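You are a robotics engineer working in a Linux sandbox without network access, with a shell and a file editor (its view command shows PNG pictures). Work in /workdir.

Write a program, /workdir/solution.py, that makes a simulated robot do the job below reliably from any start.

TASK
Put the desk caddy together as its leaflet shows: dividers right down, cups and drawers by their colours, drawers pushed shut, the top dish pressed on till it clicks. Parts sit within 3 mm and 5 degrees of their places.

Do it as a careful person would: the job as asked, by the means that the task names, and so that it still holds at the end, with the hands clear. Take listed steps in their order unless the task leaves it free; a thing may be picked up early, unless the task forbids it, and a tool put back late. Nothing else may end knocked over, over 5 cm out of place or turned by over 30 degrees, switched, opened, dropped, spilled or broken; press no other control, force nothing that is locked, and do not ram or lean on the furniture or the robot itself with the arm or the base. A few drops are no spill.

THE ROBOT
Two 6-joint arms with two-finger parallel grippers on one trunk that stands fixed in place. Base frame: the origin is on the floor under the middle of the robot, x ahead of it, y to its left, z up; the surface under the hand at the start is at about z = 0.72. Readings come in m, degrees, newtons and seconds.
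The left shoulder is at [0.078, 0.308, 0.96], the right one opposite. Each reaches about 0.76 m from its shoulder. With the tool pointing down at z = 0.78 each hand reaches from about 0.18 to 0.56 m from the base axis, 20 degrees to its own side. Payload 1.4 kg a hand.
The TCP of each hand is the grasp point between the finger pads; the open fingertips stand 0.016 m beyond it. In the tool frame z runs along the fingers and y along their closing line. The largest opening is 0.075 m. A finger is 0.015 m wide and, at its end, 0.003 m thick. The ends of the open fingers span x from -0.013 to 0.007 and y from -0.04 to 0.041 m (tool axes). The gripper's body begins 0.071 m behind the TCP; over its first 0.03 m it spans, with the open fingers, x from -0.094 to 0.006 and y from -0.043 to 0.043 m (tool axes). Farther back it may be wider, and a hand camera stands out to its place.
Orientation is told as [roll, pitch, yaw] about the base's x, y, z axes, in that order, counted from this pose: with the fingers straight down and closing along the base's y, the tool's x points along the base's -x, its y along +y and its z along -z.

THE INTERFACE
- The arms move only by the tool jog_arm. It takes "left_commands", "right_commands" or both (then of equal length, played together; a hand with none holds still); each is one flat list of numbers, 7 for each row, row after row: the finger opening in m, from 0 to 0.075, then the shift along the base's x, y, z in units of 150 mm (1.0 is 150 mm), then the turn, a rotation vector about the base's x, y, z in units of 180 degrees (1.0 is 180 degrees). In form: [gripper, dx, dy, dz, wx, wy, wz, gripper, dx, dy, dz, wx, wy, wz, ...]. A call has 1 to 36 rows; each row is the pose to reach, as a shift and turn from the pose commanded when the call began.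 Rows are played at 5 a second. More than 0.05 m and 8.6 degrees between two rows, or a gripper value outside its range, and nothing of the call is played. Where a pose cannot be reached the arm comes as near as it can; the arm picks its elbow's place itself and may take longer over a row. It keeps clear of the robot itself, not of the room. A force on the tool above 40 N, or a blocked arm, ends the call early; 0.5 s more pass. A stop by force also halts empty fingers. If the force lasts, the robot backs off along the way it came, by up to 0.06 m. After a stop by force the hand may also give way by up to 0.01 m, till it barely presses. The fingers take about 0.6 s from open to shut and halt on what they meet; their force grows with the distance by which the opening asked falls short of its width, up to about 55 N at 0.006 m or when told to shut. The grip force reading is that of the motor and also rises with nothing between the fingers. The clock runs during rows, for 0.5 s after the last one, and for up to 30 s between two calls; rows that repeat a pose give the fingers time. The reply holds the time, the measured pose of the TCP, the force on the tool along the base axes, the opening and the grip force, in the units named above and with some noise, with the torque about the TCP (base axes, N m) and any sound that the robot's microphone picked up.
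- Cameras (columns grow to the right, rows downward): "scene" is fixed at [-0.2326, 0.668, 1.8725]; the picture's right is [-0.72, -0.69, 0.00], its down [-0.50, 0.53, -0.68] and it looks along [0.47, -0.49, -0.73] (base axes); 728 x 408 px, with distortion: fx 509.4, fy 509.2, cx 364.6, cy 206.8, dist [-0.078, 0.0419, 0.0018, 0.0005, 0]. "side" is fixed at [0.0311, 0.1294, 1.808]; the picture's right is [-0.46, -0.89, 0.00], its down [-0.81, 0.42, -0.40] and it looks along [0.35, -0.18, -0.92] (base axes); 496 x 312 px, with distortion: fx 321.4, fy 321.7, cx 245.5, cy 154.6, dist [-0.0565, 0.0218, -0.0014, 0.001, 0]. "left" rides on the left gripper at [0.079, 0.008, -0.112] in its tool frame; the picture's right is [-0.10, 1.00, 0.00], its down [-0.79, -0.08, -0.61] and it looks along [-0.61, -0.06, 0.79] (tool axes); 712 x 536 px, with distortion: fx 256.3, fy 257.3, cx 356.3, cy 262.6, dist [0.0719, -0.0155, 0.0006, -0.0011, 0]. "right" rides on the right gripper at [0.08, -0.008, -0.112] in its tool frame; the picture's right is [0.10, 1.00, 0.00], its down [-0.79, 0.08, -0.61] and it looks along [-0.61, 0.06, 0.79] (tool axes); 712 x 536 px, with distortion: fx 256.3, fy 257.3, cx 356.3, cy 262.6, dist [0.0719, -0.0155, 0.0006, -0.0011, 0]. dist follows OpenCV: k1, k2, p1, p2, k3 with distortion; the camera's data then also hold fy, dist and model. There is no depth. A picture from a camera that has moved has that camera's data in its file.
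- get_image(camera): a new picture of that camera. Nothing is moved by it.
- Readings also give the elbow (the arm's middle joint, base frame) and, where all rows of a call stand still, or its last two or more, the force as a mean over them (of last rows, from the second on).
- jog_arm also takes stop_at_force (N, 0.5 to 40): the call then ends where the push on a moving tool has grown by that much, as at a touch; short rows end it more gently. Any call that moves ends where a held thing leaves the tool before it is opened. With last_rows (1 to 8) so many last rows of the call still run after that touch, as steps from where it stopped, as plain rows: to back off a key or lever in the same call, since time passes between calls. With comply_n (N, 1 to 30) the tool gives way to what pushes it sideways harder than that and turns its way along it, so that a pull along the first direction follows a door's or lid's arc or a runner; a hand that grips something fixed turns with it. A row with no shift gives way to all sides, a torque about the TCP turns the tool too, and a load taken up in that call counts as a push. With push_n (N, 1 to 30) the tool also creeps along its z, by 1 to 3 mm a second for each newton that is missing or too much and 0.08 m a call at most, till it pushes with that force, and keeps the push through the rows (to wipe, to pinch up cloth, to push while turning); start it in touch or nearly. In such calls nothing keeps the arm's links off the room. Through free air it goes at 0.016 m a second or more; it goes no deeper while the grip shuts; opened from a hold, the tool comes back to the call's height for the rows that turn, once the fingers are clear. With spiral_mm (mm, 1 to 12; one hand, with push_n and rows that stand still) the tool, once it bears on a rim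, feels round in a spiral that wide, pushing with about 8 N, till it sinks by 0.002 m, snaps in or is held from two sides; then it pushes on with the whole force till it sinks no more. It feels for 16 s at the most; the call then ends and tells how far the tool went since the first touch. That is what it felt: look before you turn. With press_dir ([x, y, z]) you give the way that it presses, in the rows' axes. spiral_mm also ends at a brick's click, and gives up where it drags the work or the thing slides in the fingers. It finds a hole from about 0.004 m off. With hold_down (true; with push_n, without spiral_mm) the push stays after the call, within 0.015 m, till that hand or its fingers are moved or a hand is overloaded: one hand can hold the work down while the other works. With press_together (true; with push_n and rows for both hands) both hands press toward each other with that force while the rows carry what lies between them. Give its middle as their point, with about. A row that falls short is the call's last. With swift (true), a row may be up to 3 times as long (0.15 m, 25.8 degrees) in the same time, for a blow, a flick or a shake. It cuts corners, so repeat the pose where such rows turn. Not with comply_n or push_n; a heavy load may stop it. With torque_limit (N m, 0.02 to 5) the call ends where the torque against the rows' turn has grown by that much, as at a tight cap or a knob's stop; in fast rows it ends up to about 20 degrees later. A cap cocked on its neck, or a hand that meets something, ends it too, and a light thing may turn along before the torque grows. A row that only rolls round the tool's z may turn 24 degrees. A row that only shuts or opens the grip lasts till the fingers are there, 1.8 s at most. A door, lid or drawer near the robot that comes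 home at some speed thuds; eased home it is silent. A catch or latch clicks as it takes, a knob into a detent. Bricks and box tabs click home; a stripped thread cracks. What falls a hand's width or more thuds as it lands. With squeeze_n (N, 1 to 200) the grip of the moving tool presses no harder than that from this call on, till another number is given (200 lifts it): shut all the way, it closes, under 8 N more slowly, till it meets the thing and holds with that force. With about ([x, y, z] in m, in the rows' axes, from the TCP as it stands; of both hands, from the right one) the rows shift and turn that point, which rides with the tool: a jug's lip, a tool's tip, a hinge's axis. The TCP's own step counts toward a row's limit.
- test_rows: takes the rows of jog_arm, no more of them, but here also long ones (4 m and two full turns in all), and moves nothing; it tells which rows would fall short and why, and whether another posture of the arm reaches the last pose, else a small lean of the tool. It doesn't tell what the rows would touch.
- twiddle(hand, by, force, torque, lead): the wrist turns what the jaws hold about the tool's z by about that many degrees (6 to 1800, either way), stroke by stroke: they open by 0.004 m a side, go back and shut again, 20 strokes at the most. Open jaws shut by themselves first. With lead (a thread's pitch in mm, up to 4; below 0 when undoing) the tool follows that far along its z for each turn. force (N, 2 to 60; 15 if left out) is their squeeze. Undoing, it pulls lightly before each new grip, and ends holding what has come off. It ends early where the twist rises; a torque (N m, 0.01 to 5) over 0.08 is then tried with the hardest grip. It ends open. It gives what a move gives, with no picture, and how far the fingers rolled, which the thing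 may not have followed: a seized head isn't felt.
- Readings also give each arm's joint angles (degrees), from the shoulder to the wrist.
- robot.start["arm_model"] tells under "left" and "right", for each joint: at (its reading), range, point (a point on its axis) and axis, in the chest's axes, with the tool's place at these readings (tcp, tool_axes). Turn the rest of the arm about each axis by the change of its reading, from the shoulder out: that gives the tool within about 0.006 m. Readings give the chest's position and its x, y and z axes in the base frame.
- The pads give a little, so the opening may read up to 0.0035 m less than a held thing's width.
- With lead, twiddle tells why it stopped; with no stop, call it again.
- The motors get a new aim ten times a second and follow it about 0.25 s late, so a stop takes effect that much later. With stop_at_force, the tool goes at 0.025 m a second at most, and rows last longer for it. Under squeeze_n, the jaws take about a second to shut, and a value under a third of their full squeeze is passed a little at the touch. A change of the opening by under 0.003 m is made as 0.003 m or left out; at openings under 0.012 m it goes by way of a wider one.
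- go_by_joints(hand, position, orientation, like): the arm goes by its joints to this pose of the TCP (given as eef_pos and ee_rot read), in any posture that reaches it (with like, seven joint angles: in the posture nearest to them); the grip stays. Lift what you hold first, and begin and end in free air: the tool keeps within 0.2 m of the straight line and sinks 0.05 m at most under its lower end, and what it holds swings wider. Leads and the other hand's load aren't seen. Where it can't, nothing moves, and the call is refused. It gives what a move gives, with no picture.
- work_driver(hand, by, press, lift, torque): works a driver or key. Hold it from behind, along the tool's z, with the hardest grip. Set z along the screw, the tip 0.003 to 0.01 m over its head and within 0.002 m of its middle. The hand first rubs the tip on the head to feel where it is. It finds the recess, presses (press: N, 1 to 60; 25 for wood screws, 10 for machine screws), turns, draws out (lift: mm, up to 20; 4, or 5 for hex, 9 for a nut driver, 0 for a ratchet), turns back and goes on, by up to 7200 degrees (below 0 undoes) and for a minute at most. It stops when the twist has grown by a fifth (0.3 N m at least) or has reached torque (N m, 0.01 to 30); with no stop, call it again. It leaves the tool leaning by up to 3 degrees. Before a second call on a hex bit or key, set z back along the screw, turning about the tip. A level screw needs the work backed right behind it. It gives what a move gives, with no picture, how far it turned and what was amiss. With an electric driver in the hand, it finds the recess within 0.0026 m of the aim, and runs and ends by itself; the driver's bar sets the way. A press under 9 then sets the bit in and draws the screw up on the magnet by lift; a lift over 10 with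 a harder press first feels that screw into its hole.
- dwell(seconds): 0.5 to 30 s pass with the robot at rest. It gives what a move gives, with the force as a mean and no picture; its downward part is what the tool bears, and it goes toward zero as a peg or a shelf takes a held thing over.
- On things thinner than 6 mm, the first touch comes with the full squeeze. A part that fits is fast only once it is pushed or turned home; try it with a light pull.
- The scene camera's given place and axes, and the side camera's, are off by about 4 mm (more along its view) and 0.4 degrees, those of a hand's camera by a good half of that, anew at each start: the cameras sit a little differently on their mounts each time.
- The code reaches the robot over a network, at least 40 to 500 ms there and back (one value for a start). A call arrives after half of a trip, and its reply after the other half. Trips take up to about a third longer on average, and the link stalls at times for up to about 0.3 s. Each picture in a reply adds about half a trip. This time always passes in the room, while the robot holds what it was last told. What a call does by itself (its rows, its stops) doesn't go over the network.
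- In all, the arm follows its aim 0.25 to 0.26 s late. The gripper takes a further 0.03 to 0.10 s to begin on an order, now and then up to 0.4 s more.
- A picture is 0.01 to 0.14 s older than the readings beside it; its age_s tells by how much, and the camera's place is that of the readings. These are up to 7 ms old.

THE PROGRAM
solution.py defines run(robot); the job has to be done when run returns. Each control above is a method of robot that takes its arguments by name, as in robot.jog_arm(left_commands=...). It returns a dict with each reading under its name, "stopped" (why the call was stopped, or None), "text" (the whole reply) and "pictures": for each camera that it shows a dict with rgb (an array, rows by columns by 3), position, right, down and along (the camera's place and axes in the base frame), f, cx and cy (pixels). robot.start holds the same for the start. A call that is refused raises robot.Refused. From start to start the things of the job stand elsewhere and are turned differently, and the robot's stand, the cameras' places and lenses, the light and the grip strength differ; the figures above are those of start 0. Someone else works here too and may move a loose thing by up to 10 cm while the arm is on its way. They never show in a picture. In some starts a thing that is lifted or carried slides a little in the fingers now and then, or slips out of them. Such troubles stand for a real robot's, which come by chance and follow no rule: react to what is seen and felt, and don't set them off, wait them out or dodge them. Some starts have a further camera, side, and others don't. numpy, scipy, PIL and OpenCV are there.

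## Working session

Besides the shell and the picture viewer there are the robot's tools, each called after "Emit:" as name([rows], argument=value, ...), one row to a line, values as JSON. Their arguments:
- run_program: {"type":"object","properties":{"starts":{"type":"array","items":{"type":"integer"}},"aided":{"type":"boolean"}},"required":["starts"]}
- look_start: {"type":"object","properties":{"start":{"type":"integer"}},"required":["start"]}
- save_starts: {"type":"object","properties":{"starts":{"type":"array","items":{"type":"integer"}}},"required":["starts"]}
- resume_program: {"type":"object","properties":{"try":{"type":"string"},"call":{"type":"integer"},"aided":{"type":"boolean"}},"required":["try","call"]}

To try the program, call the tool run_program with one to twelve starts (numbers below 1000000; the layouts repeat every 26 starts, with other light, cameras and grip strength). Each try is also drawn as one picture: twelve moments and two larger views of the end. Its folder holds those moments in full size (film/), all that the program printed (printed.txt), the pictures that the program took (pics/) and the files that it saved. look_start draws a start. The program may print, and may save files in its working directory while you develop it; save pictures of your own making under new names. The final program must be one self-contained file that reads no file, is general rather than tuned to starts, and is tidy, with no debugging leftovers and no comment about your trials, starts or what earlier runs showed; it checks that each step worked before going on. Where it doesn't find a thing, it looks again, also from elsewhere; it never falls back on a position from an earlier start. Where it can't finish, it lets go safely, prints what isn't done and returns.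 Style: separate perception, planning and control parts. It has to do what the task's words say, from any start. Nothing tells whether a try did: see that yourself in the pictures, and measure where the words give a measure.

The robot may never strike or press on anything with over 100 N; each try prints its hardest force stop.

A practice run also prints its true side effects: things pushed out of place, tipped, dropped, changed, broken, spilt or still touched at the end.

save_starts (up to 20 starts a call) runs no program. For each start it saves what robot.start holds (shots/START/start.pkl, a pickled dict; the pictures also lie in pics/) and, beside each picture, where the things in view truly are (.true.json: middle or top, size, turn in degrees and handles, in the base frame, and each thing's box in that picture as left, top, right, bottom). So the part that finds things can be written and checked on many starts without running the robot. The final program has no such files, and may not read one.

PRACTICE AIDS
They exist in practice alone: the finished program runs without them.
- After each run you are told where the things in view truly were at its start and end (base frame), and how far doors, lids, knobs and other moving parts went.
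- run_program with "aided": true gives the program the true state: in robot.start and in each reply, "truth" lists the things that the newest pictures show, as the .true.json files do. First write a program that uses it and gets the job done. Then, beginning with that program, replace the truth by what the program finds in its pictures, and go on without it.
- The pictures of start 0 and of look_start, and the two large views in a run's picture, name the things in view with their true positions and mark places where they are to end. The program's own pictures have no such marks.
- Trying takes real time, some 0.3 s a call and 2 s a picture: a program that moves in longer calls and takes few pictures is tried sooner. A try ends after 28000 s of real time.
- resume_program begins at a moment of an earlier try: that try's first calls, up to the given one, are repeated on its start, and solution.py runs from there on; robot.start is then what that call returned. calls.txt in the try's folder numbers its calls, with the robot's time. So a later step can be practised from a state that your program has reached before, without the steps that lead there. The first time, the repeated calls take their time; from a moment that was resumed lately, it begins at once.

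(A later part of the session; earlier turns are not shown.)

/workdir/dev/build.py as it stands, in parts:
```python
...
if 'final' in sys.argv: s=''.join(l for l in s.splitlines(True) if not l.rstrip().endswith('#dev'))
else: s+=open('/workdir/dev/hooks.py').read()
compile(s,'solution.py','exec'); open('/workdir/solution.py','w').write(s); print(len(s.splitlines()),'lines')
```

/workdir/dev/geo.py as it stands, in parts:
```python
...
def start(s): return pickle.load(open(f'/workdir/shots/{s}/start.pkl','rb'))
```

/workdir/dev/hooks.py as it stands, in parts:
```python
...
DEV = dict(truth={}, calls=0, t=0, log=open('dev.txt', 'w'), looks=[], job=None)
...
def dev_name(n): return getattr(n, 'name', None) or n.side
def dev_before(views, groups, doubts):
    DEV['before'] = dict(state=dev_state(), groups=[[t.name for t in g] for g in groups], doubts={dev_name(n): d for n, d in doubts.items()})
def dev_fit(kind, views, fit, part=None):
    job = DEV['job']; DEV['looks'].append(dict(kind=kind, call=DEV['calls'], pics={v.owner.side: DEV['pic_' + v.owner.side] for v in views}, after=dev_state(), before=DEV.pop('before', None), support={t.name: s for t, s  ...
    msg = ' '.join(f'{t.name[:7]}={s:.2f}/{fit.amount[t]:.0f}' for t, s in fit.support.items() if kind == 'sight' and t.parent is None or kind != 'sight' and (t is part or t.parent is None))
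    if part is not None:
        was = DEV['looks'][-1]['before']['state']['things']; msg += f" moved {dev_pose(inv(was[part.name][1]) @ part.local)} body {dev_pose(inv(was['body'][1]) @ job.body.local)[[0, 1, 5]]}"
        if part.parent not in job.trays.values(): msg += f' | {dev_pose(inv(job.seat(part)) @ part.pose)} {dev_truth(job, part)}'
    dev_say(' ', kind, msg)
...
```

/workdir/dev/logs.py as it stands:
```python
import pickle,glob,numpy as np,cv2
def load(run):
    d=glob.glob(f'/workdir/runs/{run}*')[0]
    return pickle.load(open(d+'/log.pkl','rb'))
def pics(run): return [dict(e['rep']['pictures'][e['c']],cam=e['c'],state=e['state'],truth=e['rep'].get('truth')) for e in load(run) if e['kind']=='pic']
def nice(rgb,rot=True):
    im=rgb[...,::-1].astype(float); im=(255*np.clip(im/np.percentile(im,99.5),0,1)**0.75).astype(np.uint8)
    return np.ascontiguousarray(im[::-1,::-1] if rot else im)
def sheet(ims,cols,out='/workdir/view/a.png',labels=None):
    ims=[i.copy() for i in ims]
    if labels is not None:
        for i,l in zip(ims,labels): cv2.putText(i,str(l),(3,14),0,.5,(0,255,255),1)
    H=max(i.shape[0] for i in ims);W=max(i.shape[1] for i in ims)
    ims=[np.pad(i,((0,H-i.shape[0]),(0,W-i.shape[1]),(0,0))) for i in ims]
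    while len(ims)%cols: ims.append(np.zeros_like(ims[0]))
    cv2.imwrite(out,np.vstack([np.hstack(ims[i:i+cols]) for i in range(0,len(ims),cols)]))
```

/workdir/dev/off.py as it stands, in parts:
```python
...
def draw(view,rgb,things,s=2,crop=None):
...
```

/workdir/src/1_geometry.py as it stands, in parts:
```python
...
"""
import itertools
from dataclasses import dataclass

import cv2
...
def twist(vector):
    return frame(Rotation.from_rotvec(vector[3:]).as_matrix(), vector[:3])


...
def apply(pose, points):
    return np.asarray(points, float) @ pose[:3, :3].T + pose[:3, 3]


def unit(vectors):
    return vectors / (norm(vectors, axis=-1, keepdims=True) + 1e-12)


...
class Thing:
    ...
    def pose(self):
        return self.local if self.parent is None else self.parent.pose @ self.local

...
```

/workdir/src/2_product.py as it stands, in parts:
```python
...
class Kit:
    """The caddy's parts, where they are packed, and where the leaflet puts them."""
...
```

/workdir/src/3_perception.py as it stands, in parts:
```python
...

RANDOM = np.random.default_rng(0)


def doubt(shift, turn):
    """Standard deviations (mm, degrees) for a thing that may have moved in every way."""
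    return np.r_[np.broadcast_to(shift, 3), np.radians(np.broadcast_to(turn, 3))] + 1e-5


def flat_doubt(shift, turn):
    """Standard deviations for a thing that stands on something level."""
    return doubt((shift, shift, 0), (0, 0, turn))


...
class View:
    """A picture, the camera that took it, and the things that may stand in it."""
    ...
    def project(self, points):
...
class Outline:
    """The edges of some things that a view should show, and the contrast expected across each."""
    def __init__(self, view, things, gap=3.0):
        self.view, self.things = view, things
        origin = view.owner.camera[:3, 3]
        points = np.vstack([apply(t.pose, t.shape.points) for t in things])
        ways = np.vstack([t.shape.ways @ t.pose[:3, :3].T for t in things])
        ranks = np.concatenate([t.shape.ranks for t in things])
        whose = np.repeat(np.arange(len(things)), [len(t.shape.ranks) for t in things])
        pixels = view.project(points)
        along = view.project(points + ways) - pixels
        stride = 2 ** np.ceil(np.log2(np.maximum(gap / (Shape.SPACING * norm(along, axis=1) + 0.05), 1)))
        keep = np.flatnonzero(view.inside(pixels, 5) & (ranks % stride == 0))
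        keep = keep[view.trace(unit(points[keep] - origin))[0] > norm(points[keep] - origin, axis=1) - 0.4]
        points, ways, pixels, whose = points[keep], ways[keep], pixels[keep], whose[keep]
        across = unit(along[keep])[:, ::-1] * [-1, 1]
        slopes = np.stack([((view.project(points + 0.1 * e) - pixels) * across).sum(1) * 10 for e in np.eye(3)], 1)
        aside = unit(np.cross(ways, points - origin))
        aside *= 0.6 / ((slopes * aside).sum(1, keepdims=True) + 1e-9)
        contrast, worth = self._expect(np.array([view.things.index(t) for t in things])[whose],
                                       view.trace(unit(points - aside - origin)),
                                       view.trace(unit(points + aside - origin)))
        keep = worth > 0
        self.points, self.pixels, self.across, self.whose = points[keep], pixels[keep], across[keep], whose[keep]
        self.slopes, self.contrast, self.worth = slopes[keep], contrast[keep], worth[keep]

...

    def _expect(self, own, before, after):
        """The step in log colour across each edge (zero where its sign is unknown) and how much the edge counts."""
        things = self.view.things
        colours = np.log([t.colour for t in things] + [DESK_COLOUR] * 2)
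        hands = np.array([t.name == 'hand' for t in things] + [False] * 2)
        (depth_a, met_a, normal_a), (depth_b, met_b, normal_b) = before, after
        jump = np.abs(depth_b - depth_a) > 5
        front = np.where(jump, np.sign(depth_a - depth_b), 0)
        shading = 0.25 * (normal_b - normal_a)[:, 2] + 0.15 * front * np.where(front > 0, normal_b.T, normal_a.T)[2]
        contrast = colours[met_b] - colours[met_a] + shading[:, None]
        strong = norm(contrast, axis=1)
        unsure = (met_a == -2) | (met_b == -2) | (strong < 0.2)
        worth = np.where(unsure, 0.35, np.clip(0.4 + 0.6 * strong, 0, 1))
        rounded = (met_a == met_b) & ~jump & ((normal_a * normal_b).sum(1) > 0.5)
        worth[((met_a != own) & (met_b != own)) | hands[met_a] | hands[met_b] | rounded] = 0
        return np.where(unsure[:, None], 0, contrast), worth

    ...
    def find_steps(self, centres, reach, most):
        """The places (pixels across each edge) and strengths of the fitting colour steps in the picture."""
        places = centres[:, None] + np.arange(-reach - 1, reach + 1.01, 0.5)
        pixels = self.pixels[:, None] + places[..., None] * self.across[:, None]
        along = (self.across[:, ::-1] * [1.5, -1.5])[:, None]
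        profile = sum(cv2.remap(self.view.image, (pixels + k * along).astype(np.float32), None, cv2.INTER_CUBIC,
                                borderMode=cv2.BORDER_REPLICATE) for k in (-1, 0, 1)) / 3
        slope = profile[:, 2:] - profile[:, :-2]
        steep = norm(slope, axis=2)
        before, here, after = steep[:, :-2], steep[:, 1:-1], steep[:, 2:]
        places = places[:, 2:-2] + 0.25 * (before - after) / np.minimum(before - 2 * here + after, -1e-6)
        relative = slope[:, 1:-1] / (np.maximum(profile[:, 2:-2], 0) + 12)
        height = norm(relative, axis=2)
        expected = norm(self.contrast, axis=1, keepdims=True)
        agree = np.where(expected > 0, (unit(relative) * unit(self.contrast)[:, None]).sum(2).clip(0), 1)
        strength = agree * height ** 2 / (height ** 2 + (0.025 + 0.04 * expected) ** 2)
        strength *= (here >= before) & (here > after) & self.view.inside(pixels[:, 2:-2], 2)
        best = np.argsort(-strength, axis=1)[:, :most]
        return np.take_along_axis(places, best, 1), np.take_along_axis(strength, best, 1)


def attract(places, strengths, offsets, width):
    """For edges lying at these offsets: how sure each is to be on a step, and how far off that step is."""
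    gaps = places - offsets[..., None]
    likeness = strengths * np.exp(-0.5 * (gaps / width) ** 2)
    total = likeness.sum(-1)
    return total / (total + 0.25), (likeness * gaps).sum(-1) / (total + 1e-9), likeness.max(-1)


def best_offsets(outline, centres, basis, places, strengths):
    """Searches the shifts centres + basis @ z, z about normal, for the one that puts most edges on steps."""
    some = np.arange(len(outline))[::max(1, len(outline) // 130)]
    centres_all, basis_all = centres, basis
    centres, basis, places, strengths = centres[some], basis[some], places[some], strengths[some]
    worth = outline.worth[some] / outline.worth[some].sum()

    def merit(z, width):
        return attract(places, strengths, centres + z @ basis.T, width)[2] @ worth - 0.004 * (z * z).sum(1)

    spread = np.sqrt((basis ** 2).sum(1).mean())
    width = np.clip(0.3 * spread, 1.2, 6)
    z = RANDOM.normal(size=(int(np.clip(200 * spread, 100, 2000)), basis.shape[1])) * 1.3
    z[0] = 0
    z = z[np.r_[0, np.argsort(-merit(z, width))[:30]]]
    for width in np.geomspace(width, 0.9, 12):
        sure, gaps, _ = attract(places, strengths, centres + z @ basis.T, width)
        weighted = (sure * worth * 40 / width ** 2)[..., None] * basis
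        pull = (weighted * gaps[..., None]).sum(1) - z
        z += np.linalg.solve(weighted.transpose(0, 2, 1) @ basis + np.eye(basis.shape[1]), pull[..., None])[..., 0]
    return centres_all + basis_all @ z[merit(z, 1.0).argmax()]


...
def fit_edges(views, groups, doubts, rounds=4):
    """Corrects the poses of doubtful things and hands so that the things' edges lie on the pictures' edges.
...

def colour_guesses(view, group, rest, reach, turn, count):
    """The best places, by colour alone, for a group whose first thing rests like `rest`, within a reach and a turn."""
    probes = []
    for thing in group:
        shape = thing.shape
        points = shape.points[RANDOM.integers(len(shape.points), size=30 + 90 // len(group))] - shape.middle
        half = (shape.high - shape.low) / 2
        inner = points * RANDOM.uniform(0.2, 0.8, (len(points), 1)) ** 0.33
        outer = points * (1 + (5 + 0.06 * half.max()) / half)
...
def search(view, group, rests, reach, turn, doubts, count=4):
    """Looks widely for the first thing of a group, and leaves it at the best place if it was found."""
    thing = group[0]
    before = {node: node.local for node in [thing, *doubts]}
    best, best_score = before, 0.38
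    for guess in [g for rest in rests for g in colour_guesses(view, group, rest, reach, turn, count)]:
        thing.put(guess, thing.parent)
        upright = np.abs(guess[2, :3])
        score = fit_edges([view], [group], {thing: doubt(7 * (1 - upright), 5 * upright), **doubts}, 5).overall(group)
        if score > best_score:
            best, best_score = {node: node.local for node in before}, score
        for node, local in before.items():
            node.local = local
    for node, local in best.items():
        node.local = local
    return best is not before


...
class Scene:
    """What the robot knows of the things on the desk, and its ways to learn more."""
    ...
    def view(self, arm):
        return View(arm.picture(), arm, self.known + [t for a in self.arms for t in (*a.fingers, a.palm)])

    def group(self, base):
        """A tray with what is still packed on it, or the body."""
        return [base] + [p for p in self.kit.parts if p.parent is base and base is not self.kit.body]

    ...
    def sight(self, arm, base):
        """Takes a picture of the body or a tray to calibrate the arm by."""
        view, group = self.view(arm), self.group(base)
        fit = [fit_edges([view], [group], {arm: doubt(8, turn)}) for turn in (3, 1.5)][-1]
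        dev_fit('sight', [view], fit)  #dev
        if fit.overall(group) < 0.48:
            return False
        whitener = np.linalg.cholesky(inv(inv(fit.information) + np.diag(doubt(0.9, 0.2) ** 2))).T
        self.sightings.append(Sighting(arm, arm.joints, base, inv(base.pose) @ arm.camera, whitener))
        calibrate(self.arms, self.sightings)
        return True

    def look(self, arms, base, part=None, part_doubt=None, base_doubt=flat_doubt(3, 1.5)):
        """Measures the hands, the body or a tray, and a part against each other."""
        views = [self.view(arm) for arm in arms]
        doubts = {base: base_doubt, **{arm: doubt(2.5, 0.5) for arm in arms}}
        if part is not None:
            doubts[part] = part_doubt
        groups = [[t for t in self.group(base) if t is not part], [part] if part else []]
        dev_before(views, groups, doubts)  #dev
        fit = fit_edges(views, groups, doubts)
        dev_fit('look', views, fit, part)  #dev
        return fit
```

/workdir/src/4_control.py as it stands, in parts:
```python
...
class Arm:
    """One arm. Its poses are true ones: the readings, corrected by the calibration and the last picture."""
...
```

```bash
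cd /workdir/dev; cat > rp.py <<'EOF'
"""replay of looks"""
exec(open('/workdir/dev/off.py').read())
import json,os,copy
from PIL import Image
def dev_pose(M): return np.r_[M[:3, 3], Rotation.from_matrix(M[:3, :3]).as_euler('xyz', degrees=True)]
def dev_say(*a): pass
def dev_fit(*a,**k): pass
def dev_before(*a,**k): pass
def dev_reply(*a,**k): pass
class Run:
    def __init__(s,name):
        s.dir=sorted(glob.glob(f'/workdir/runs/{name}*'))[0]; s.looks=pickle.load(open(s.dir+'/looks.pkl','rb'))
        s.files=[f for f in sorted(glob.glob(s.dir+'/pics/*.json'),key=lambda f:int(os.path.basename(f).split('_')[0])) if not os.path.basename(f).startswith('000') and 'true' not in f]
        s.pos=np.array([np.r_[j['position'],j['along'],j['age_s']] for j in (json.load(open(f)) for f in s.files)])
        s.kit=Kit(); s.things={t.name:t for t in [s.kit.body,s.kit.dividers_tray,s.kit.drawers_tray]+s.kit.parts}
        class R: pass
        r=R(); r.start={'pictures':{}}
        for h in('left','right'):
            r.start.update({h+'_eef_pos':[.3,.3 if h=='left' else -.3,1],h+'_ee_rot':[0,0,0],h+'_opening':.075}); r.start['pictures'][h]=json.load(open(s.dir+f'/pics/000_{h}.json'))
        s.arms={h:Arm(r,h) for h in('right','left')}; s.scene=Scene(s.kit,list(s.arms.values()))
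    def at(s,call):
        return next(l for l in s.looks if l['call']>=call)
    def restore(s,st):
        for n,(p,l) in st['things'].items():
            s.things[n].parent=s.things.get(p) or s.arms.get(p); s.things[n].local=l.copy()
        for h,d in st['arms'].items():
            a=s.arms[h]
            for k,v in d.items(): setattr(a,k,copy.copy(v))
            for f,side in zip(a.fingers,(-1,1)): f.local=at(y=side*a.opening/2)
        s.scene.known=[s.things[n] for n in st['known']]
    def rgb(s,p):
        i=norm(s.pos-np.r_[p['position'],p['along'],p['age_s']],axis=1).argmin(); return np.array(Image.open(s.files[i][:-5]+'.png').convert('RGB'))
    def views(s,l,when='after'):
        s.restore(l['after'] if when=='after' else l['before']['state']); out=[]
        for h,p in l['pics'].items():
            p=dict(p,rgb=s.rgb(p)); v=View(p,s.arms[h],s.scene.known+[t for a in s.arms.values() for t in(*a.fingers,a.palm)]); v.rgb=p['rgb']; out.append(v)
        return out
    def node(s,n): return s.things.get(n) or s.arms[n]
    def refit(s,l,**k):
        vs=s.views(l,'before'); b=l['before']
        return vs,fit_edges(vs,[[s.things[n] for n in g] for g in b['groups']],{s.node(n):d for n,d in b['doubts'].items()},**k)
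    def show(s,vs,names,focus=None,sc=3,size=(640,520),raw=False):
        out=[]
        for v in vs:
            im=draw(v,v.rgb,[] if raw else [s.things[n] for n in names],sc); t=s.things[focus or names[-1]]
            c=(v.size-1-v.project(apply(t.pose,t.shape.middle)))*sc; x=int(np.clip(c[0]-size[0]/2,0,im.shape[1]-size[0])); y=int(np.clip(c[1]-size[1]/2,0,im.shape[0]-size[1]))
            out.append(im[y:y+size[1],x:x+size[0]])
        return out
EOF
cat > t20.py <<'EOF'
exec(open('/workdir/dev/rp.py').read())
r=Run('012_start1'); ims=[]
for c in (62,72):
    vs=r.views(r.at(c)); ims+=r.show(vs,['body','low long divider'],sc=2,size=(760,620))
logs.sheet(ims,2)
EOF
OMP_NUM_THREADS=1 python3 t20.py
```

```text
(no output)
```

View /workdir/view/a.png

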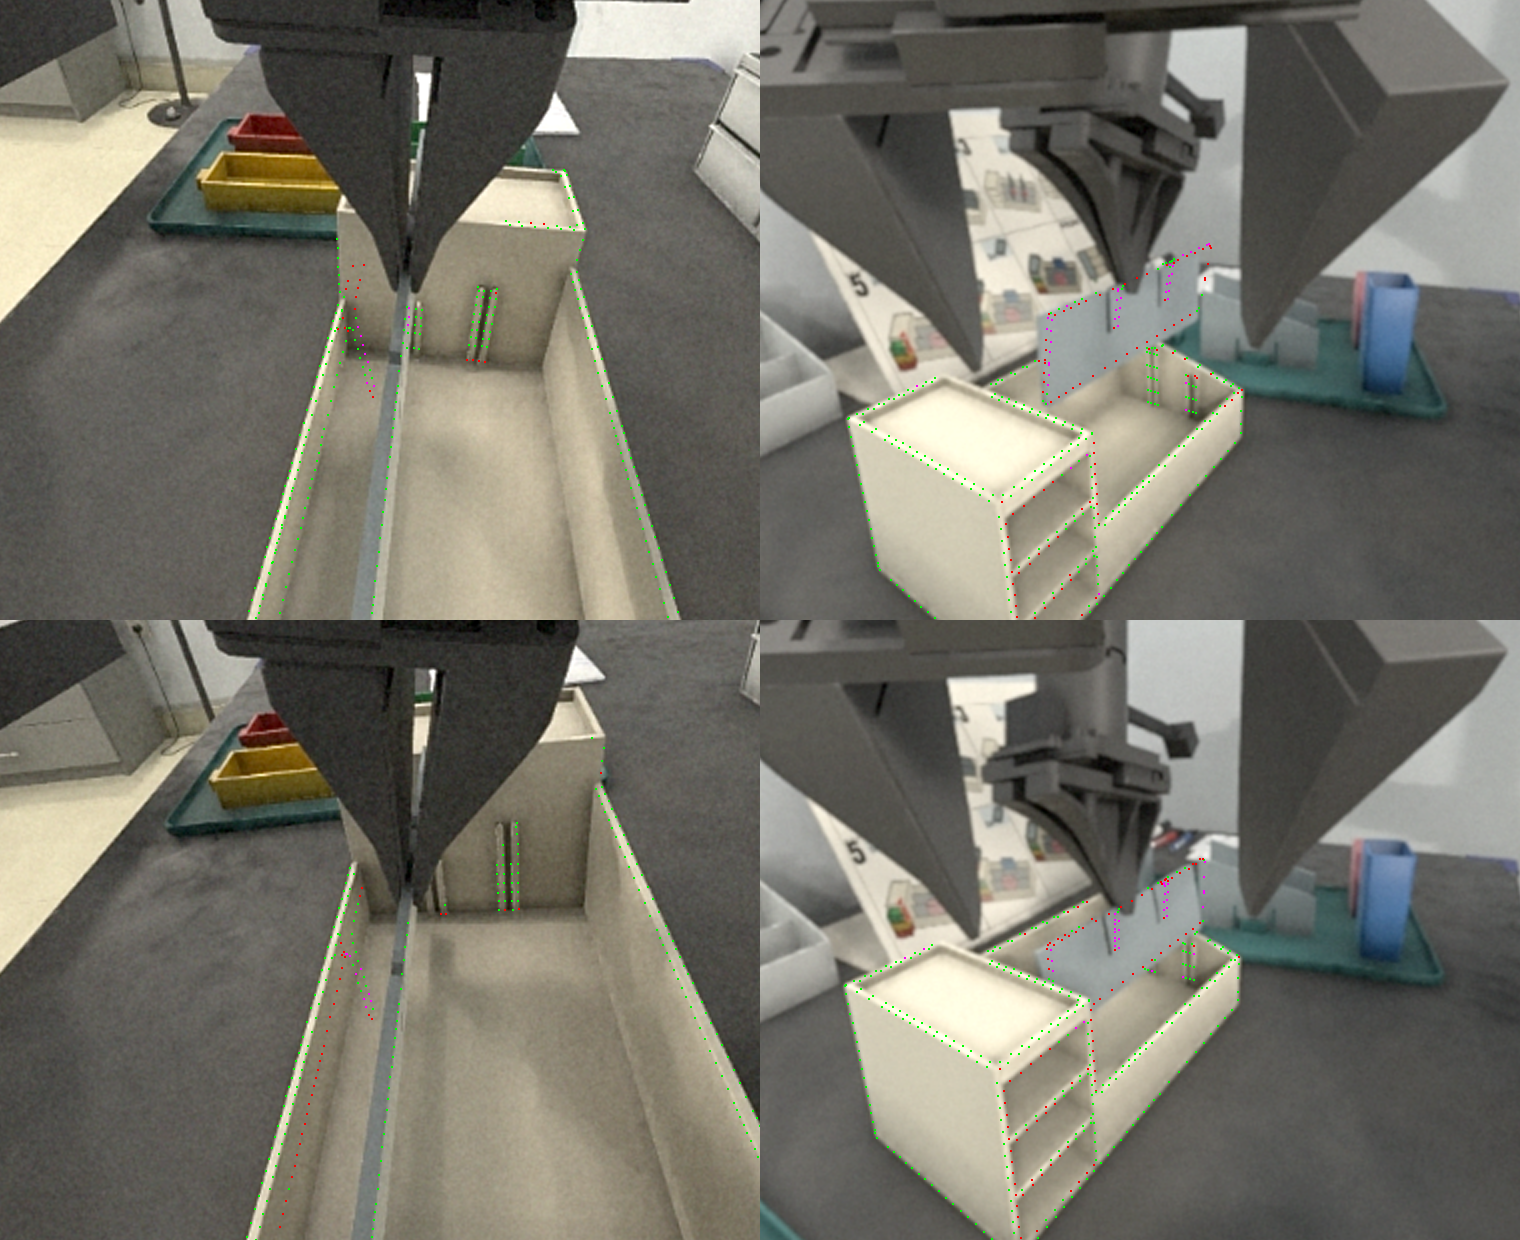

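```bash
cd /workdir; python3 - <<'EOF'
s=open('src/3_perception.py').read()
a=s.index('def best_offsets'); b=s.index('def colour_guesses')
new='''def best_offsets(worth, centres, basis, places, strengths):
    """Searches the shifts centres + basis @ z, z about normal, for the one that puts most edges on steps."""
    some = np.arange(len(worth))[::max(1, len(worth) // 130)]
    centres_all, basis_all = centres, basis
    centres, basis, places, strengths = centres[some], basis[some], places[some], strengths[some]
    worth = worth[some] / worth[some].sum()

    def merit(z, width):
        return attract(places, strengths, centres + z @ basis.T, width)[2] @ worth - 0.004 * (z * z).sum(1)

    spread = np.sqrt((basis ** 2).sum(1).mean())
    width = np.clip(0.3 * spread, 1.2, 6)
    z = RANDOM.normal(size=(int(np.clip(200 * spread, 100, 2000)), basis.shape[1])) * 1.3
    z[0] = 0
    z = z[np.r_[0, np.argsort(-merit(z, width))[:30]]]
    for width in np.geomspace(width, 0.9, 12):
        sure, gaps, _ = attract(places, strengths, centres + z @ basis.T, width)
        weighted = (sure * worth * 40 / width ** 2)[..., None] * basis
        pull = (weighted * gaps[..., None]).sum(1) - z
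        z += np.linalg.solve(weighted.transpose(0, 2, 1) @ basis + np.eye(basis.shape[1]), pull[..., None])[..., 0]
    return centres_all + basis_all @ z[merit(z, 1.0).argmax()]


def match(outlines, centres, basis=None):
    """Matches outlines to their pictures, within the shifts of a basis if there is one.

    Gives, for each edge, how sure the match is, its offset in pixels and how well it fits."""
    reach = 3 if basis is None else int(np.clip(3 * np.percentile(norm(basis, axis=1), 80) + 3, 4, 45))
    pieces = np.split(centres, np.cumsum([len(o) for o in outlines]))
    places, strengths = map(np.vstack, zip(*(o.find_steps(c, reach, 3 + reach // 6) for o, c in zip(outlines, pieces))))
    if basis is not None:
        centres = best_offsets(np.concatenate([o.worth for o in outlines]), centres, basis, places, strengths)
    sure, gaps, likeness = attract(places, strengths, centres, 1.0)
    return sure, centres + gaps, likeness


@dataclass
class Fit:
    """For each thing, the share of its edges that were found and how many were looked for."""
    support: dict
    amount: dict
    information: np.ndarray

    def saw(self, thing, least=0.4):
        return self.support.get(thing, 0) >= least

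    def overall(self, things):
        amounts = [self.amount.get(t, 0) for t in things]
        return np.dot(amounts, [self.support.get(t, 0) for t in things]) / (sum(amounts) + 20)


def fit_edges(stages, doubts, rounds=4):
    """Corrects the poses of doubtful things and hands so that the things' edges lie on the pictures' edges.

    A stage is some things and the views they are matched in, within the doubt that earlier stages have left."""
    nodes = list(doubts)
    sigma = np.concatenate([doubts[n] for n in nodes])
    prior, moved = np.diag(1 / sigma ** 2), np.zeros(len(sigma))
    for round_number in range(rounds):
        searching = round_number < rounds - 2
        normal, pull = prior.copy(), -prior @ moved
        found, amount = Counter(), Counter()
        for things, views in stages:
            outlines = [o for o in (Outline(v, things, 5.0 if searching else 3.0) for v in views) if o.worth.sum() > 5]
            if not outlines:
                continue
            jacobian = np.vstack([o.jacobian(nodes) for o in outlines])
            centres, basis = np.zeros(len(jacobian)), None
            if searching:
                room = np.linalg.cholesky(inv(prior + 0.05 * (normal - prior)))
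                u, s, _ = np.linalg.svd(jacobian @ room, full_matrices=False)
                basis = (u * s)[:, :9]
                if round_number:
                    basis *= min(1.0, 3.0 / np.sqrt((basis ** 2).sum(1).mean() + 1e-9))
                else:
                    centres = jacobian @ np.linalg.solve(normal, pull)
            sure, offsets, likeness = match(outlines, centres, basis)
            for outline, (k, thing) in itertools.product(outlines, enumerate(things)):
                worth = np.concatenate([o.worth * (o.whose == k) * (o is outline) for o in outlines])
                found[thing] += likeness @ worth
                amount[thing] += worth.sum()
                if likeness @ worth > 0.3 * worth.sum() + 0.5:
                    weights = sure * worth / (0.25 + sure @ worth / 120)
                    normal += jacobian.T @ (weights[:, None] * jacobian)
                    pull += jacobian.T @ (weights * offsets)
        step = np.linalg.solve(normal, pull)
        moved += step
        for node, nudge in zip(nodes, step.reshape(-1, 6)):
            node.local = node.local @ twist(nudge)
    return Fit({t: found[t] / (amount[t] + 2) for t in found}, amount, normal)


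'''
s=s[:a]+new+s[b:]
s=s.replace("fit_edges([view], [group], {thing: doubt(7","fit_edges([(group, [view])], {thing: doubt(7")
s=s.replace("fit_edges([view], [group], {arm: doubt(8, turn)})","fit_edges([(group, [view])], {arm: doubt(8, turn)})")
s=s.replace('''        groups = [[t for t in self.group(base) if t is not part], [part] if part else []]
        dev_before(views, groups, doubts)  #dev
        fit = fit_edges(views, groups, doubts)
''','''        stages = [([t for t in self.group(base) if t is not part], [view]) for view in views]
        stages += [([part], views)] if part else []
        dev_before(views, stages, doubts)  #dev
        fit = fit_edges(stages, doubts)
''')
open('src/3_perception.py','w').write(s)
s=open('src/1_geometry.py').read()
s=s.replace("import itertools\n","import itertools\nfrom collections import Counter\n")
open('src/1_geometry.py','w').write(s)
s=open('dev/hooks.py').read()
s=s.replace("def dev_before(views, groups, doubts):","def dev_before(views, stages, doubts):").replace("groups=[[t.name for t in g] for g in groups]","stages=[([t.name for t in g], [v.owner.side for v in vs]) for g, vs in stages]")
s=s.replace("before=DEV.pop('before', None),","before=DEV.pop('before', None), truth=dict(DEV['truth']),")
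open('dev/hooks.py','w').write(s)
s=open('dev/rp.py').read()
s=s.replace("fit_edges(vs,[[s.things[n] for n in g] for g in b['groups']],","fit_edges([([s.things[n] for n in g],[v for v in vs if v.owner.side in hs]) for g,hs in b['stages']],")
open('dev/rp.py','w').write(s)
EOF
cd dev; cat > t20.py <<'EOF'
exec(open('/workdir/dev/rp.py').read())
ims=[]
for name,cs in (('012_start1',(62,65,72)),('012_start5',(74,77))):
  r=Run(name); first=r.at(cs[0])['before']['state']['things']['low long divider'][1]
  for c in cs:
    vs=r.views(r.at(c),'before'); p=r.things['low long divider']; p.local=first.copy(); b=r.kit.body
    f=fit_edges([([b],[v]) for v in vs]+[([p],vs)],{b:flat_doubt(3,1.5),**{a:doubt(2.5,.5) for a in r.arms.values()},p:doubt((5,1.3,6),(.7,3,.7))})
    print(c,[round(v,2) for v in f.support.values()],dev_pose(inv(first)@p.local),dev_pose(inv(b.pose@r.kit.seats[p.name])@p.pose))
    if c in(62,74): ims+=r.show(vs,['body','low long divider'],sc=3,size=(700,560))
logs.sheet(ims,2)
EOF
OMP_NUM_THREADS=1 python3 t20.py
```

```text
62 [np.float64(0.77), np.float64(0.49)] [ -1.02  -3.45 -10.3    0.31   1.94   0.15] [ 4.39 -1.38 91.91  0.05  1.8   0.47]
65 [np.float64(0.73), np.float64(0.45)] [-0.99 -2.18 15.07 -0.38 -0.85  0.22] [  5.28  -5.71  77.9  -10.8   -1.1    0.28]
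72 [np.float64(0.74), np.float64(0.45)] [-3.01 -2.41 10.64 -0.39  0.28  0.07] [ 4.74 -1.1  74.24 -9.98 -0.78 -0.06]
74 [np.float64(0.74), np.float64(0.44)] [-4.   -3.76  0.88  1.92  0.85  0.07] [-0.44 -3.32 98.85  0.37  0.31 -0.15]
77 [np.float64(0.73), np.float64(0.19)] [-6.45 -0.74  0.35 -0.99  2.17 -0.28] [ 6.62  1.35 60.13 -5.48  1.33 -0.43]
```

View /workdir/view/a.png

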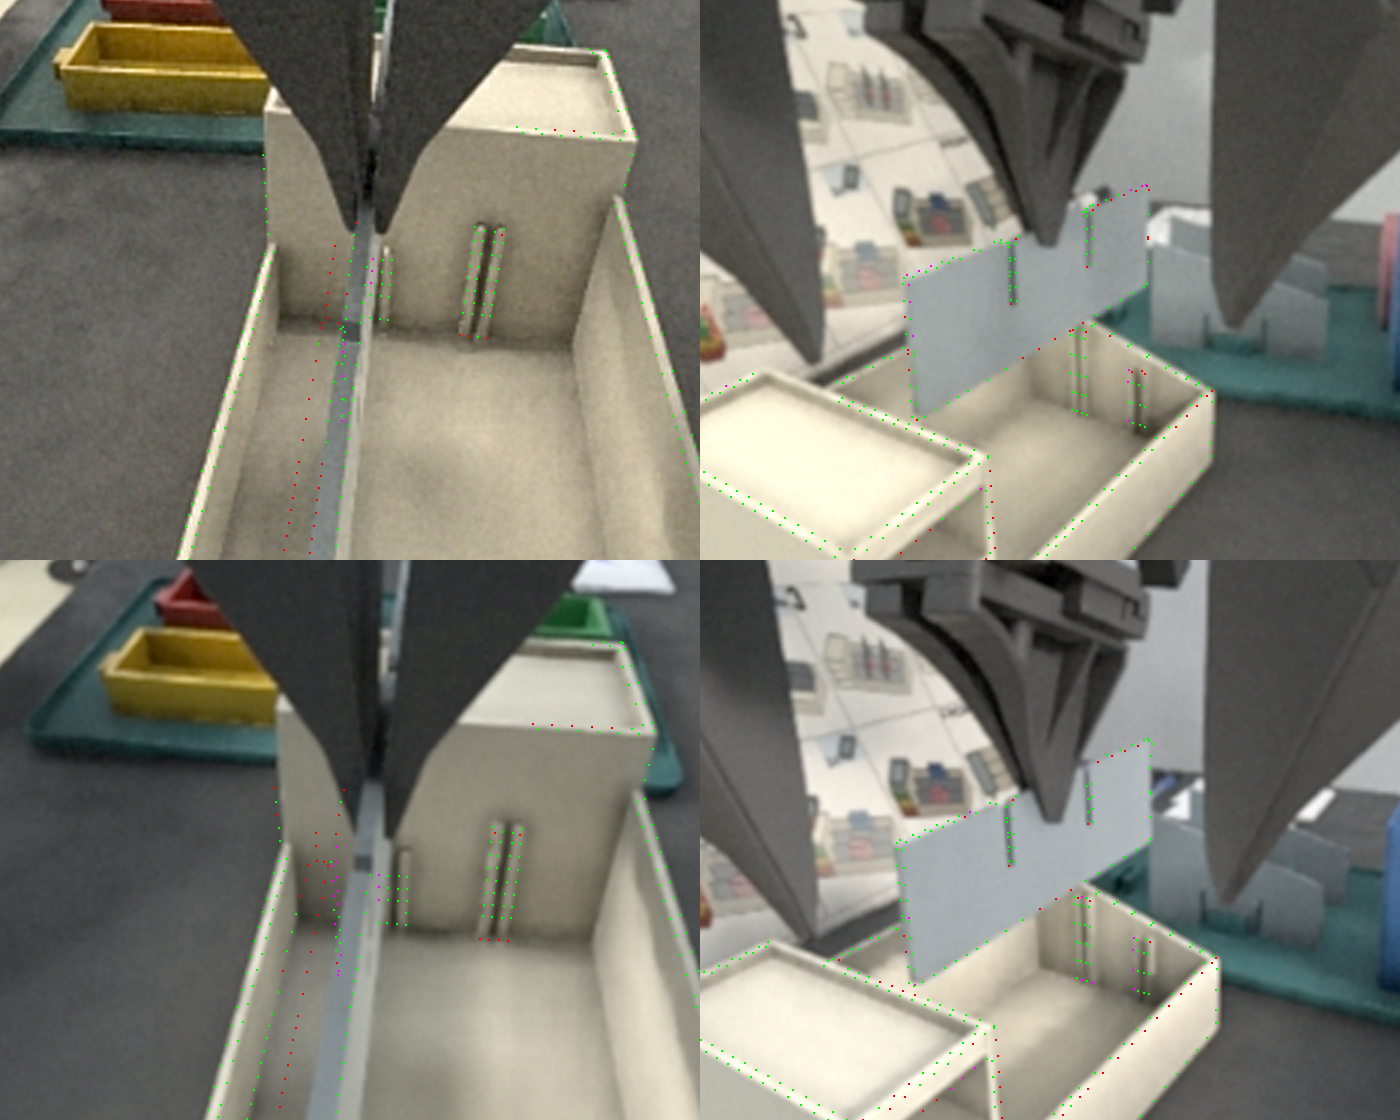

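```bash
cd /workdir; python3 - <<'EOF'
s=open('src/3_perception.py').read()
s=s.replace("""        contrast, worth = self._expect(np.array([view.things.index(t) for t in things])[whose],
""","""        contrast, worth = self._expect(np.array([view.things.index(t) for t in things])[whose], unit(points - origin),
""")
s=s.replace("def _expect(self, own, before, after):","def _expect(self, own, rays, before, after):")
s=s.replace("""        unsure = (met_a == -2) | (met_b == -2) | (strong < 0.2)
""","""        grazing = np.minimum(-(normal_a * rays).sum(1), -(normal_b * rays).sum(1)) < 0.25
        unsure = (met_a == -2) | (met_b == -2) | (strong < 0.2) | (grazing & (met_a == met_b))
""")
open('src/3_perception.py','w').write(s)
EOF
cd dev; OMP_NUM_THREADS=1 python3 t20.py
```

```text
62 [np.float64(0.77), np.float64(0.55)] [ -1.93  -3.42 -10.06   0.46   1.71   0.12] [ 3.93 -1.45 92.22  0.27  1.62  0.45]
65 [np.float64(0.76), np.float64(0.7)] [ -1.65  -3.33 -10.59  -2.54   2.06   0.11] [  4.73 -11.5   52.86 -12.91   1.74  -0.36]
72 [np.float64(0.76), np.float64(0.67)] [-0.48 -3.   -2.85 -2.71  1.79  0.07] [  7.53  -3.95  61.12 -12.25   0.73  -0.31]
74 [np.float64(0.73), np.float64(0.49)] [-3.93 -3.76  0.94  1.92  0.79  0.08] [-0.35 -3.34 98.91  0.39  0.23 -0.15]
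77 [np.float64(0.74), np.float64(0.4)] [-8.3  -3.6   1.73 -1.16  2.29 -0.17] [ 4.71 -1.19 61.5  -6.01  1.36 -0.31]
```

View /workdir/view/a.png

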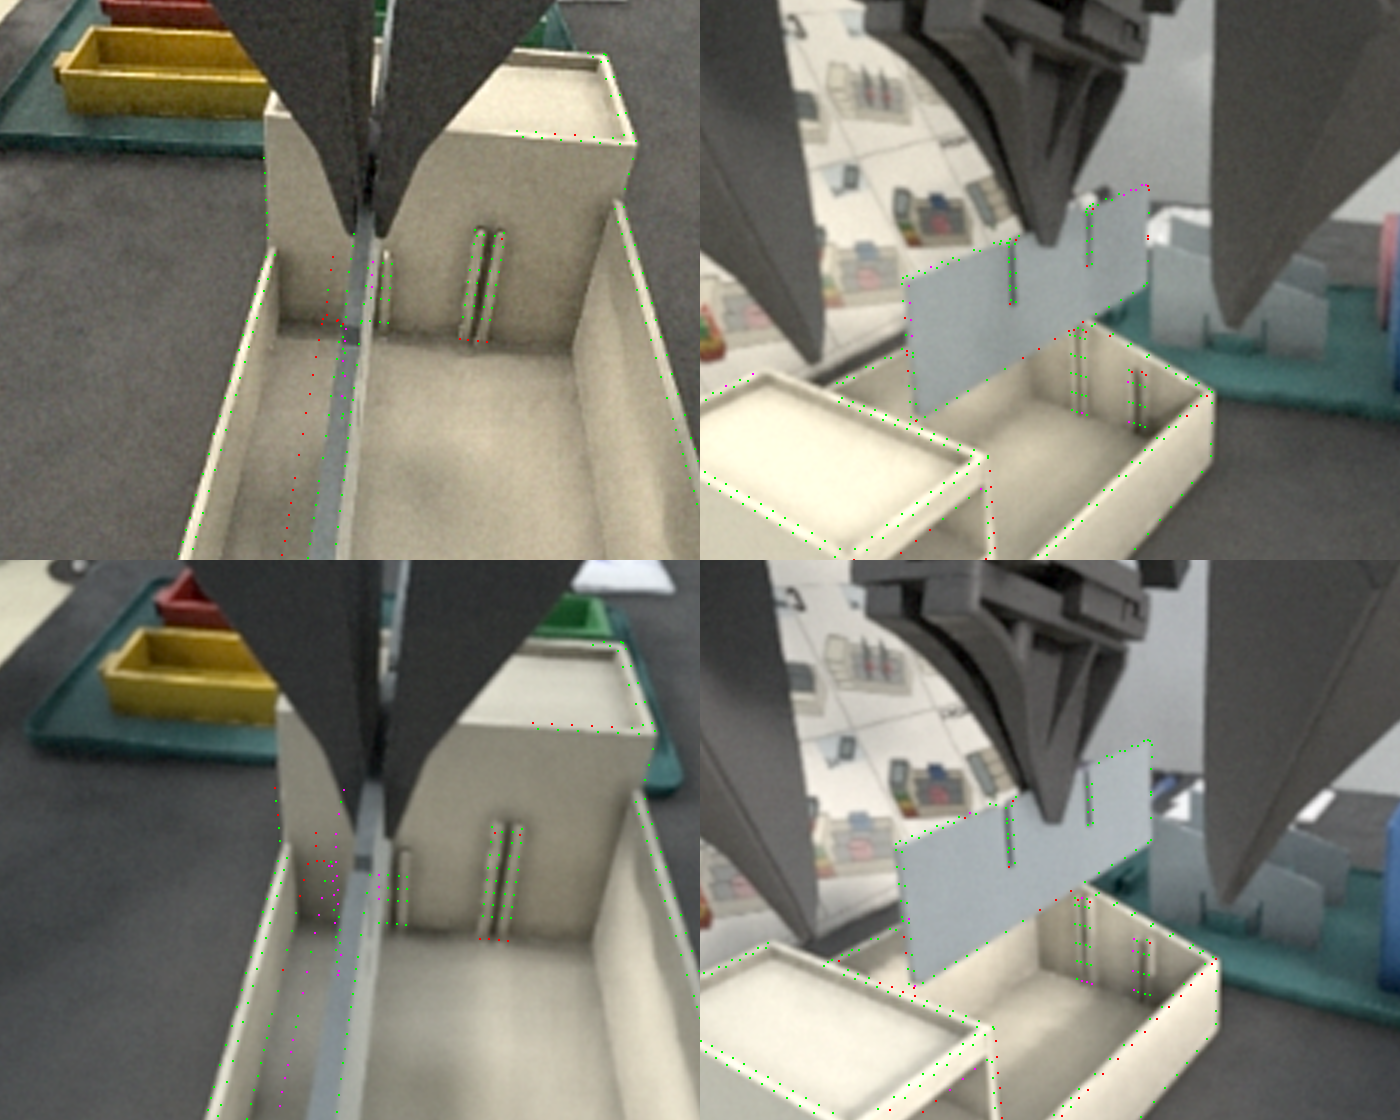

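```bash
cd /workdir/dev; cat > t21.py <<'EOF'
exec(open('/workdir/dev/rp.py').read())
ims=[]
for name,c,g in (('012_start1',62,at(0,-.5,-11,pitch=1.8)),('012_start5',74,at(0,0,-1))):
    r=Run(name); vs=r.views(r.at(c),'before'); p=r.things['low long divider']; b=r.kit.body
    f=fit_edges([([b],[v]) for v in vs],{b:flat_doubt(3,1.5),**{a:doubt(2.5,.5) for a in r.arms.values()}})
    p.local=p.local@g
    o=Outline(vs[0],[p],5); loc=apply(inv(p.pose),o.points); pl,st=o.find_steps(np.zeros(len(o)),10,3)
    for y,z in sorted({(round(a,1),round(b_,0)) for a,b_ in loc[:,1:] if round(b_) in(0,54)}):
        k=(abs(loc[:,1]-y)<.05)&(abs(loc[:,2]-z)<.4); i=np.flatnonzero(k)[k.sum()//2]; print(y,z,k.sum(),o.worth[k].mean().round(2),o.contrast[i],o.across[i],pl[i],st[i])
    print(len(o),o.worth.sum(),Outline(vs[1],[p],5).worth.sum())
    ims+=r.show(vs[:1],['low long divider'],sc=3,size=(500,900))
logs.sheet(ims,2)
EOF
OMP_NUM_THREADS=1 python3 t21.py
```

```text
-1.5 54.0 27 0.78 [0.51 0.37 0.19] [0.99 0.14] [-1.5  -3.16  8.98] [0.27 0.21 0.16]
-0.7 54.0 1 0.35 [0. 0. 0.] [ 0.14 -0.99] [ 5.08 -5.98 -8.39] [0.98 0.35 0.33]Traceback (most recent call last):
  File "/workdir/dev/t21.py", line 9, in <module>
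    k=(abs(loc[:,1]-y)<.05)&(abs(loc[:,2]-z)<.4); i=np.flatnonzero(k)[k.sum()//2]; print(y,z,k.sum(),o.worth[k].mean().round(2),o.contrast[i],o.across[i],pl[i],st[i])
                                                    ~~~~~~~~~~~~~~~~~^^^^^^^^^^^^
IndexError: index 0 is out of bounds for axis 0 with size 0
```

View /workdir/view/a.png

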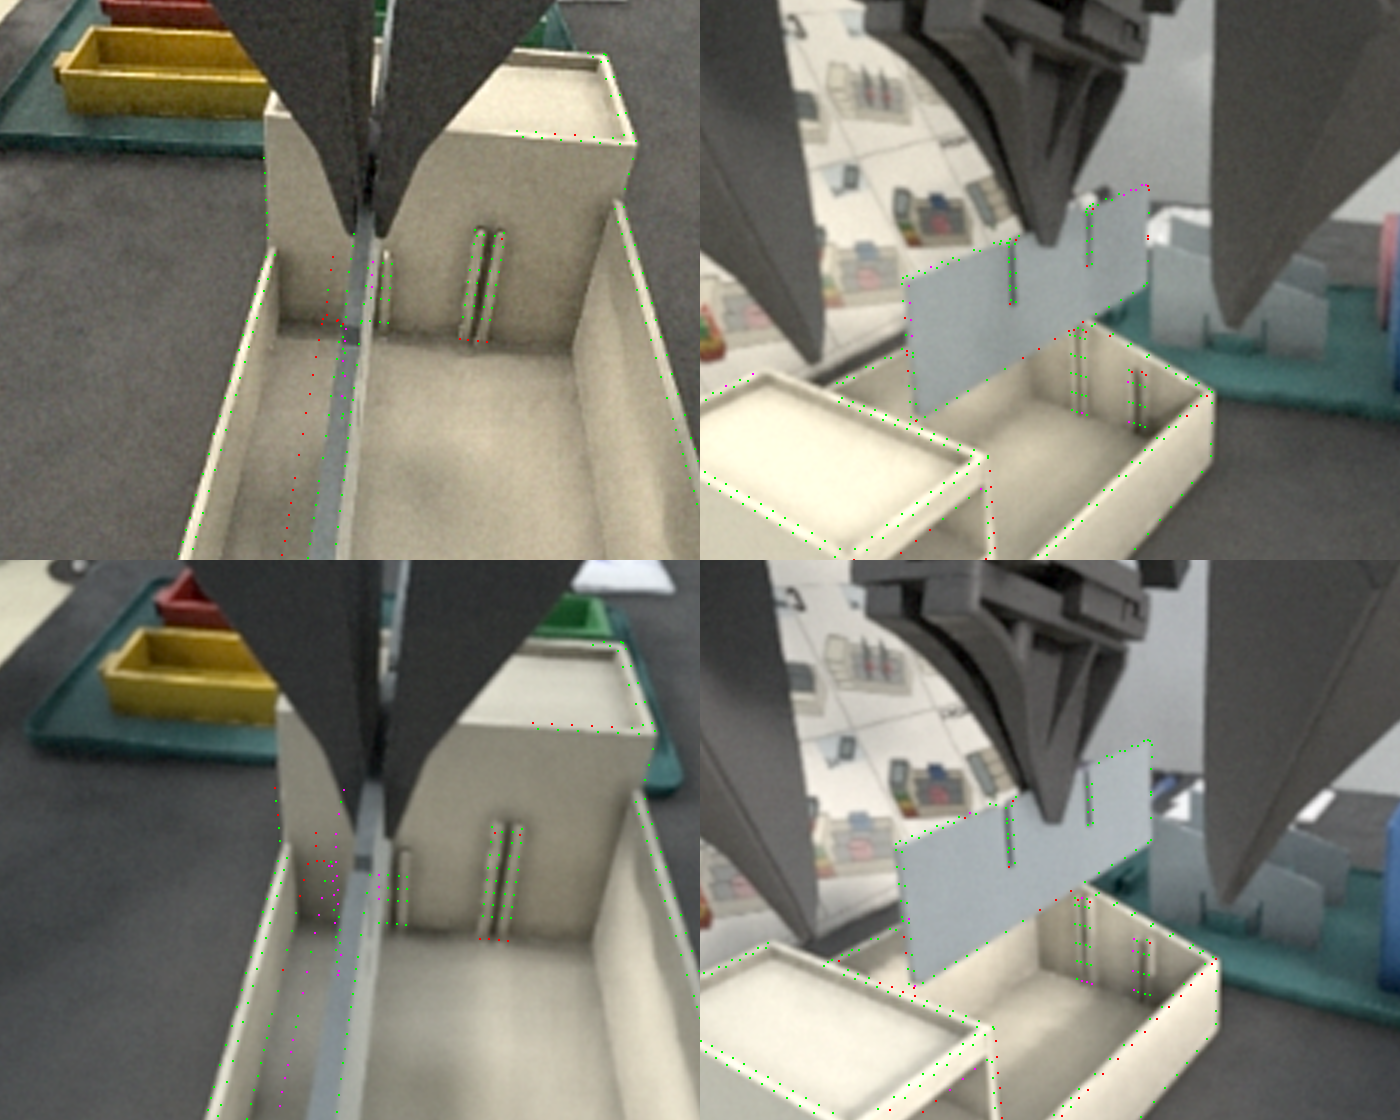

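```bash
cd /workdir/dev; sed -i 's/for y,z in sorted({.*$/for y,z in ((-1.5,54),(1.5,54),(1.5,0)):/' t21.py; sed -i 's/i=np.flatnonzero(k)\[k.sum()\/\/2\]/i=np.flatnonzero(k)[k.sum()*3\/\/4] if k.any() else 0/' t21.py; OMP_NUM_THREADS=1 python3 t21.py && echo ok
```

```text
-1.5 54 27 0.78 [0.51 0.37 0.19] [0.99 0.14] [-4.95 -0.88 -6.53] [0.23 0.19 0.12]
1.5 54 27 0.37 [0. 0. 0.] [0.99 0.11] [  1.06  -4.62 -10.08] [0.99 0.99 0.65]
1.5 0 31 0.99 [0.91 0.77 0.59] [-1.  -0.1] [-4.59  4.92 -2.49] [0.95 0.4  0.33]
112 75.26303289763709 45.53091127244519
-1.5 54 25 0.78 [0.51 0.37 0.19] [0.98 0.17] [ 7.86  1.45 -5.01] [0.35 0.11 0.08]
1.5 54 27 0.37 [0. 0. 0.] [0.99 0.14] [ 9.76 -1.42 -7.1 ] [0.99 0.95 0.36]
1.5 0 31 0.99 [0.91 0.78 0.59] [-0.99 -0.12] [    -6.47      6.87 469178.16] [0.78 0.09 0.  ]
113 77.41748242395384 41.47754531000699
ok
```

```bash
cd /workdir; python3 - <<'EOF'
s=open('src/3_perception.py').read()
s=s.replace("""        agree = np.where(expected > 0, (unit(relative) * unit(self.contrast)[:, None]).sum(2).clip(0), 1)
""","""        agree = (unit(relative @ MOSTLY_HUE) * unit(self.contrast @ MOSTLY_HUE)[:, None]).sum(2)
        agree = np.where(expected > 0, agree.clip(0), 1)
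""")
s=s.replace("RANDOM = np.random.default_rng(0)\n","RANDOM = np.random.default_rng(0)\nMOSTLY_HUE = np.eye(3) - 0.7 / 3\n")
open('src/3_perception.py','w').write(s)
EOF
cd dev; OMP_NUM_THREADS=1 python3 t21.py; OMP_NUM_THREADS=1 python3 t20.py
```

```text
-1.5 54 27 0.78 [0.51 0.37 0.19] [0.99 0.14] [-0.88  0.97 -4.95] [0.19 0.18 0.08]
1.5 54 27 0.37 [0. 0. 0.] [0.99 0.11] [  1.06  -4.62 -10.08] [0.99 0.99 0.65]
1.5 0 31 0.99 [0.91 0.77 0.59] [-1.  -0.1] [-4.59 -2.49  4.92] [0.92 0.33 0.33]
112 75.26264309628414 45.53178124358764
-1.5 54 25 0.78 [0.51 0.37 0.19] [0.98 0.17] [ 7.86  1.45 -5.01] [0.28 0.11 0.08]
1.5 54 27 0.37 [0. 0. 0.] [0.99 0.14] [ 9.76 -1.42 -7.1 ] [0.99 0.95 0.36]
1.5 0 31 0.99 [0.91 0.78 0.59] [-0.99 -0.12] [ -6.47   6.87 -10.05] [0.78 0.07 0.01]
113 77.41753448729634 41.477350177493115
62 [np.float64(0.74), np.float64(0.58)] [ -4.5   -3.32 -10.02  -2.54   1.45   0.15] [ 3.6  -2.23 92.52 -1.89  1.46  0.48]
65 [np.float64(0.74), np.float64(0.66)] [ -1.23  -3.33 -10.77  -2.54   1.71   0.12] [  5.15 -11.54  52.67 -12.87   1.39  -0.28]
72 [np.float64(0.74), np.float64(0.67)] [ -0.41  -3.4  -11.19  -2.55   0.96   0.15] [  7.76  -5.74  52.95 -12.03  -0.09  -0.1 ]
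74 [np.float64(0.72), np.float64(0.43)] [-6.06 -3.76  1.04  1.88  0.68  0.09] [-1.14 -3.67 99.18  0.61  0.24 -0.1 ]
77 [np.float64(0.73), np.float64(0.24)] [-4.84  0.1  -2.62 -0.12  0.34 -0.26] [ 8.32  1.89 57.15 -4.45 -0.51 -0.28]
```

```bash
cd /workdir/dev; cat >> t21.py <<'EOF'
i=np.flatnonzero((abs(loc[:,1]+1.5)<.05)&(abs(loc[:,2]-54)<.4))[18]
px=o.pixels[i]+np.arange(-22,10,2)[:,None]*o.across[i]
print(np.c_[np.arange(-22,10,2),vs[0].image[px[:,1].round().astype(int),px[:,0].round().astype(int)]].round().astype(int).T)
EOF
OMP_NUM_THREADS=1 python3 t21.py | tail -4
```

```text
[[-22 -20 -18 -16 -14 -12 -10  -8  -6  -4  -2   0   2   4   6   8]
 [ 71  89  89  88  87  75  69  69  68  70  66  53  55  54  54  57]
 [ 71  90  91  90  90  80  75  76  75  76  70  54  54  53  53  56]
 [ 64  84  85  85  85  79  77  78  77  78  69  49  48  47  47  50]]
```

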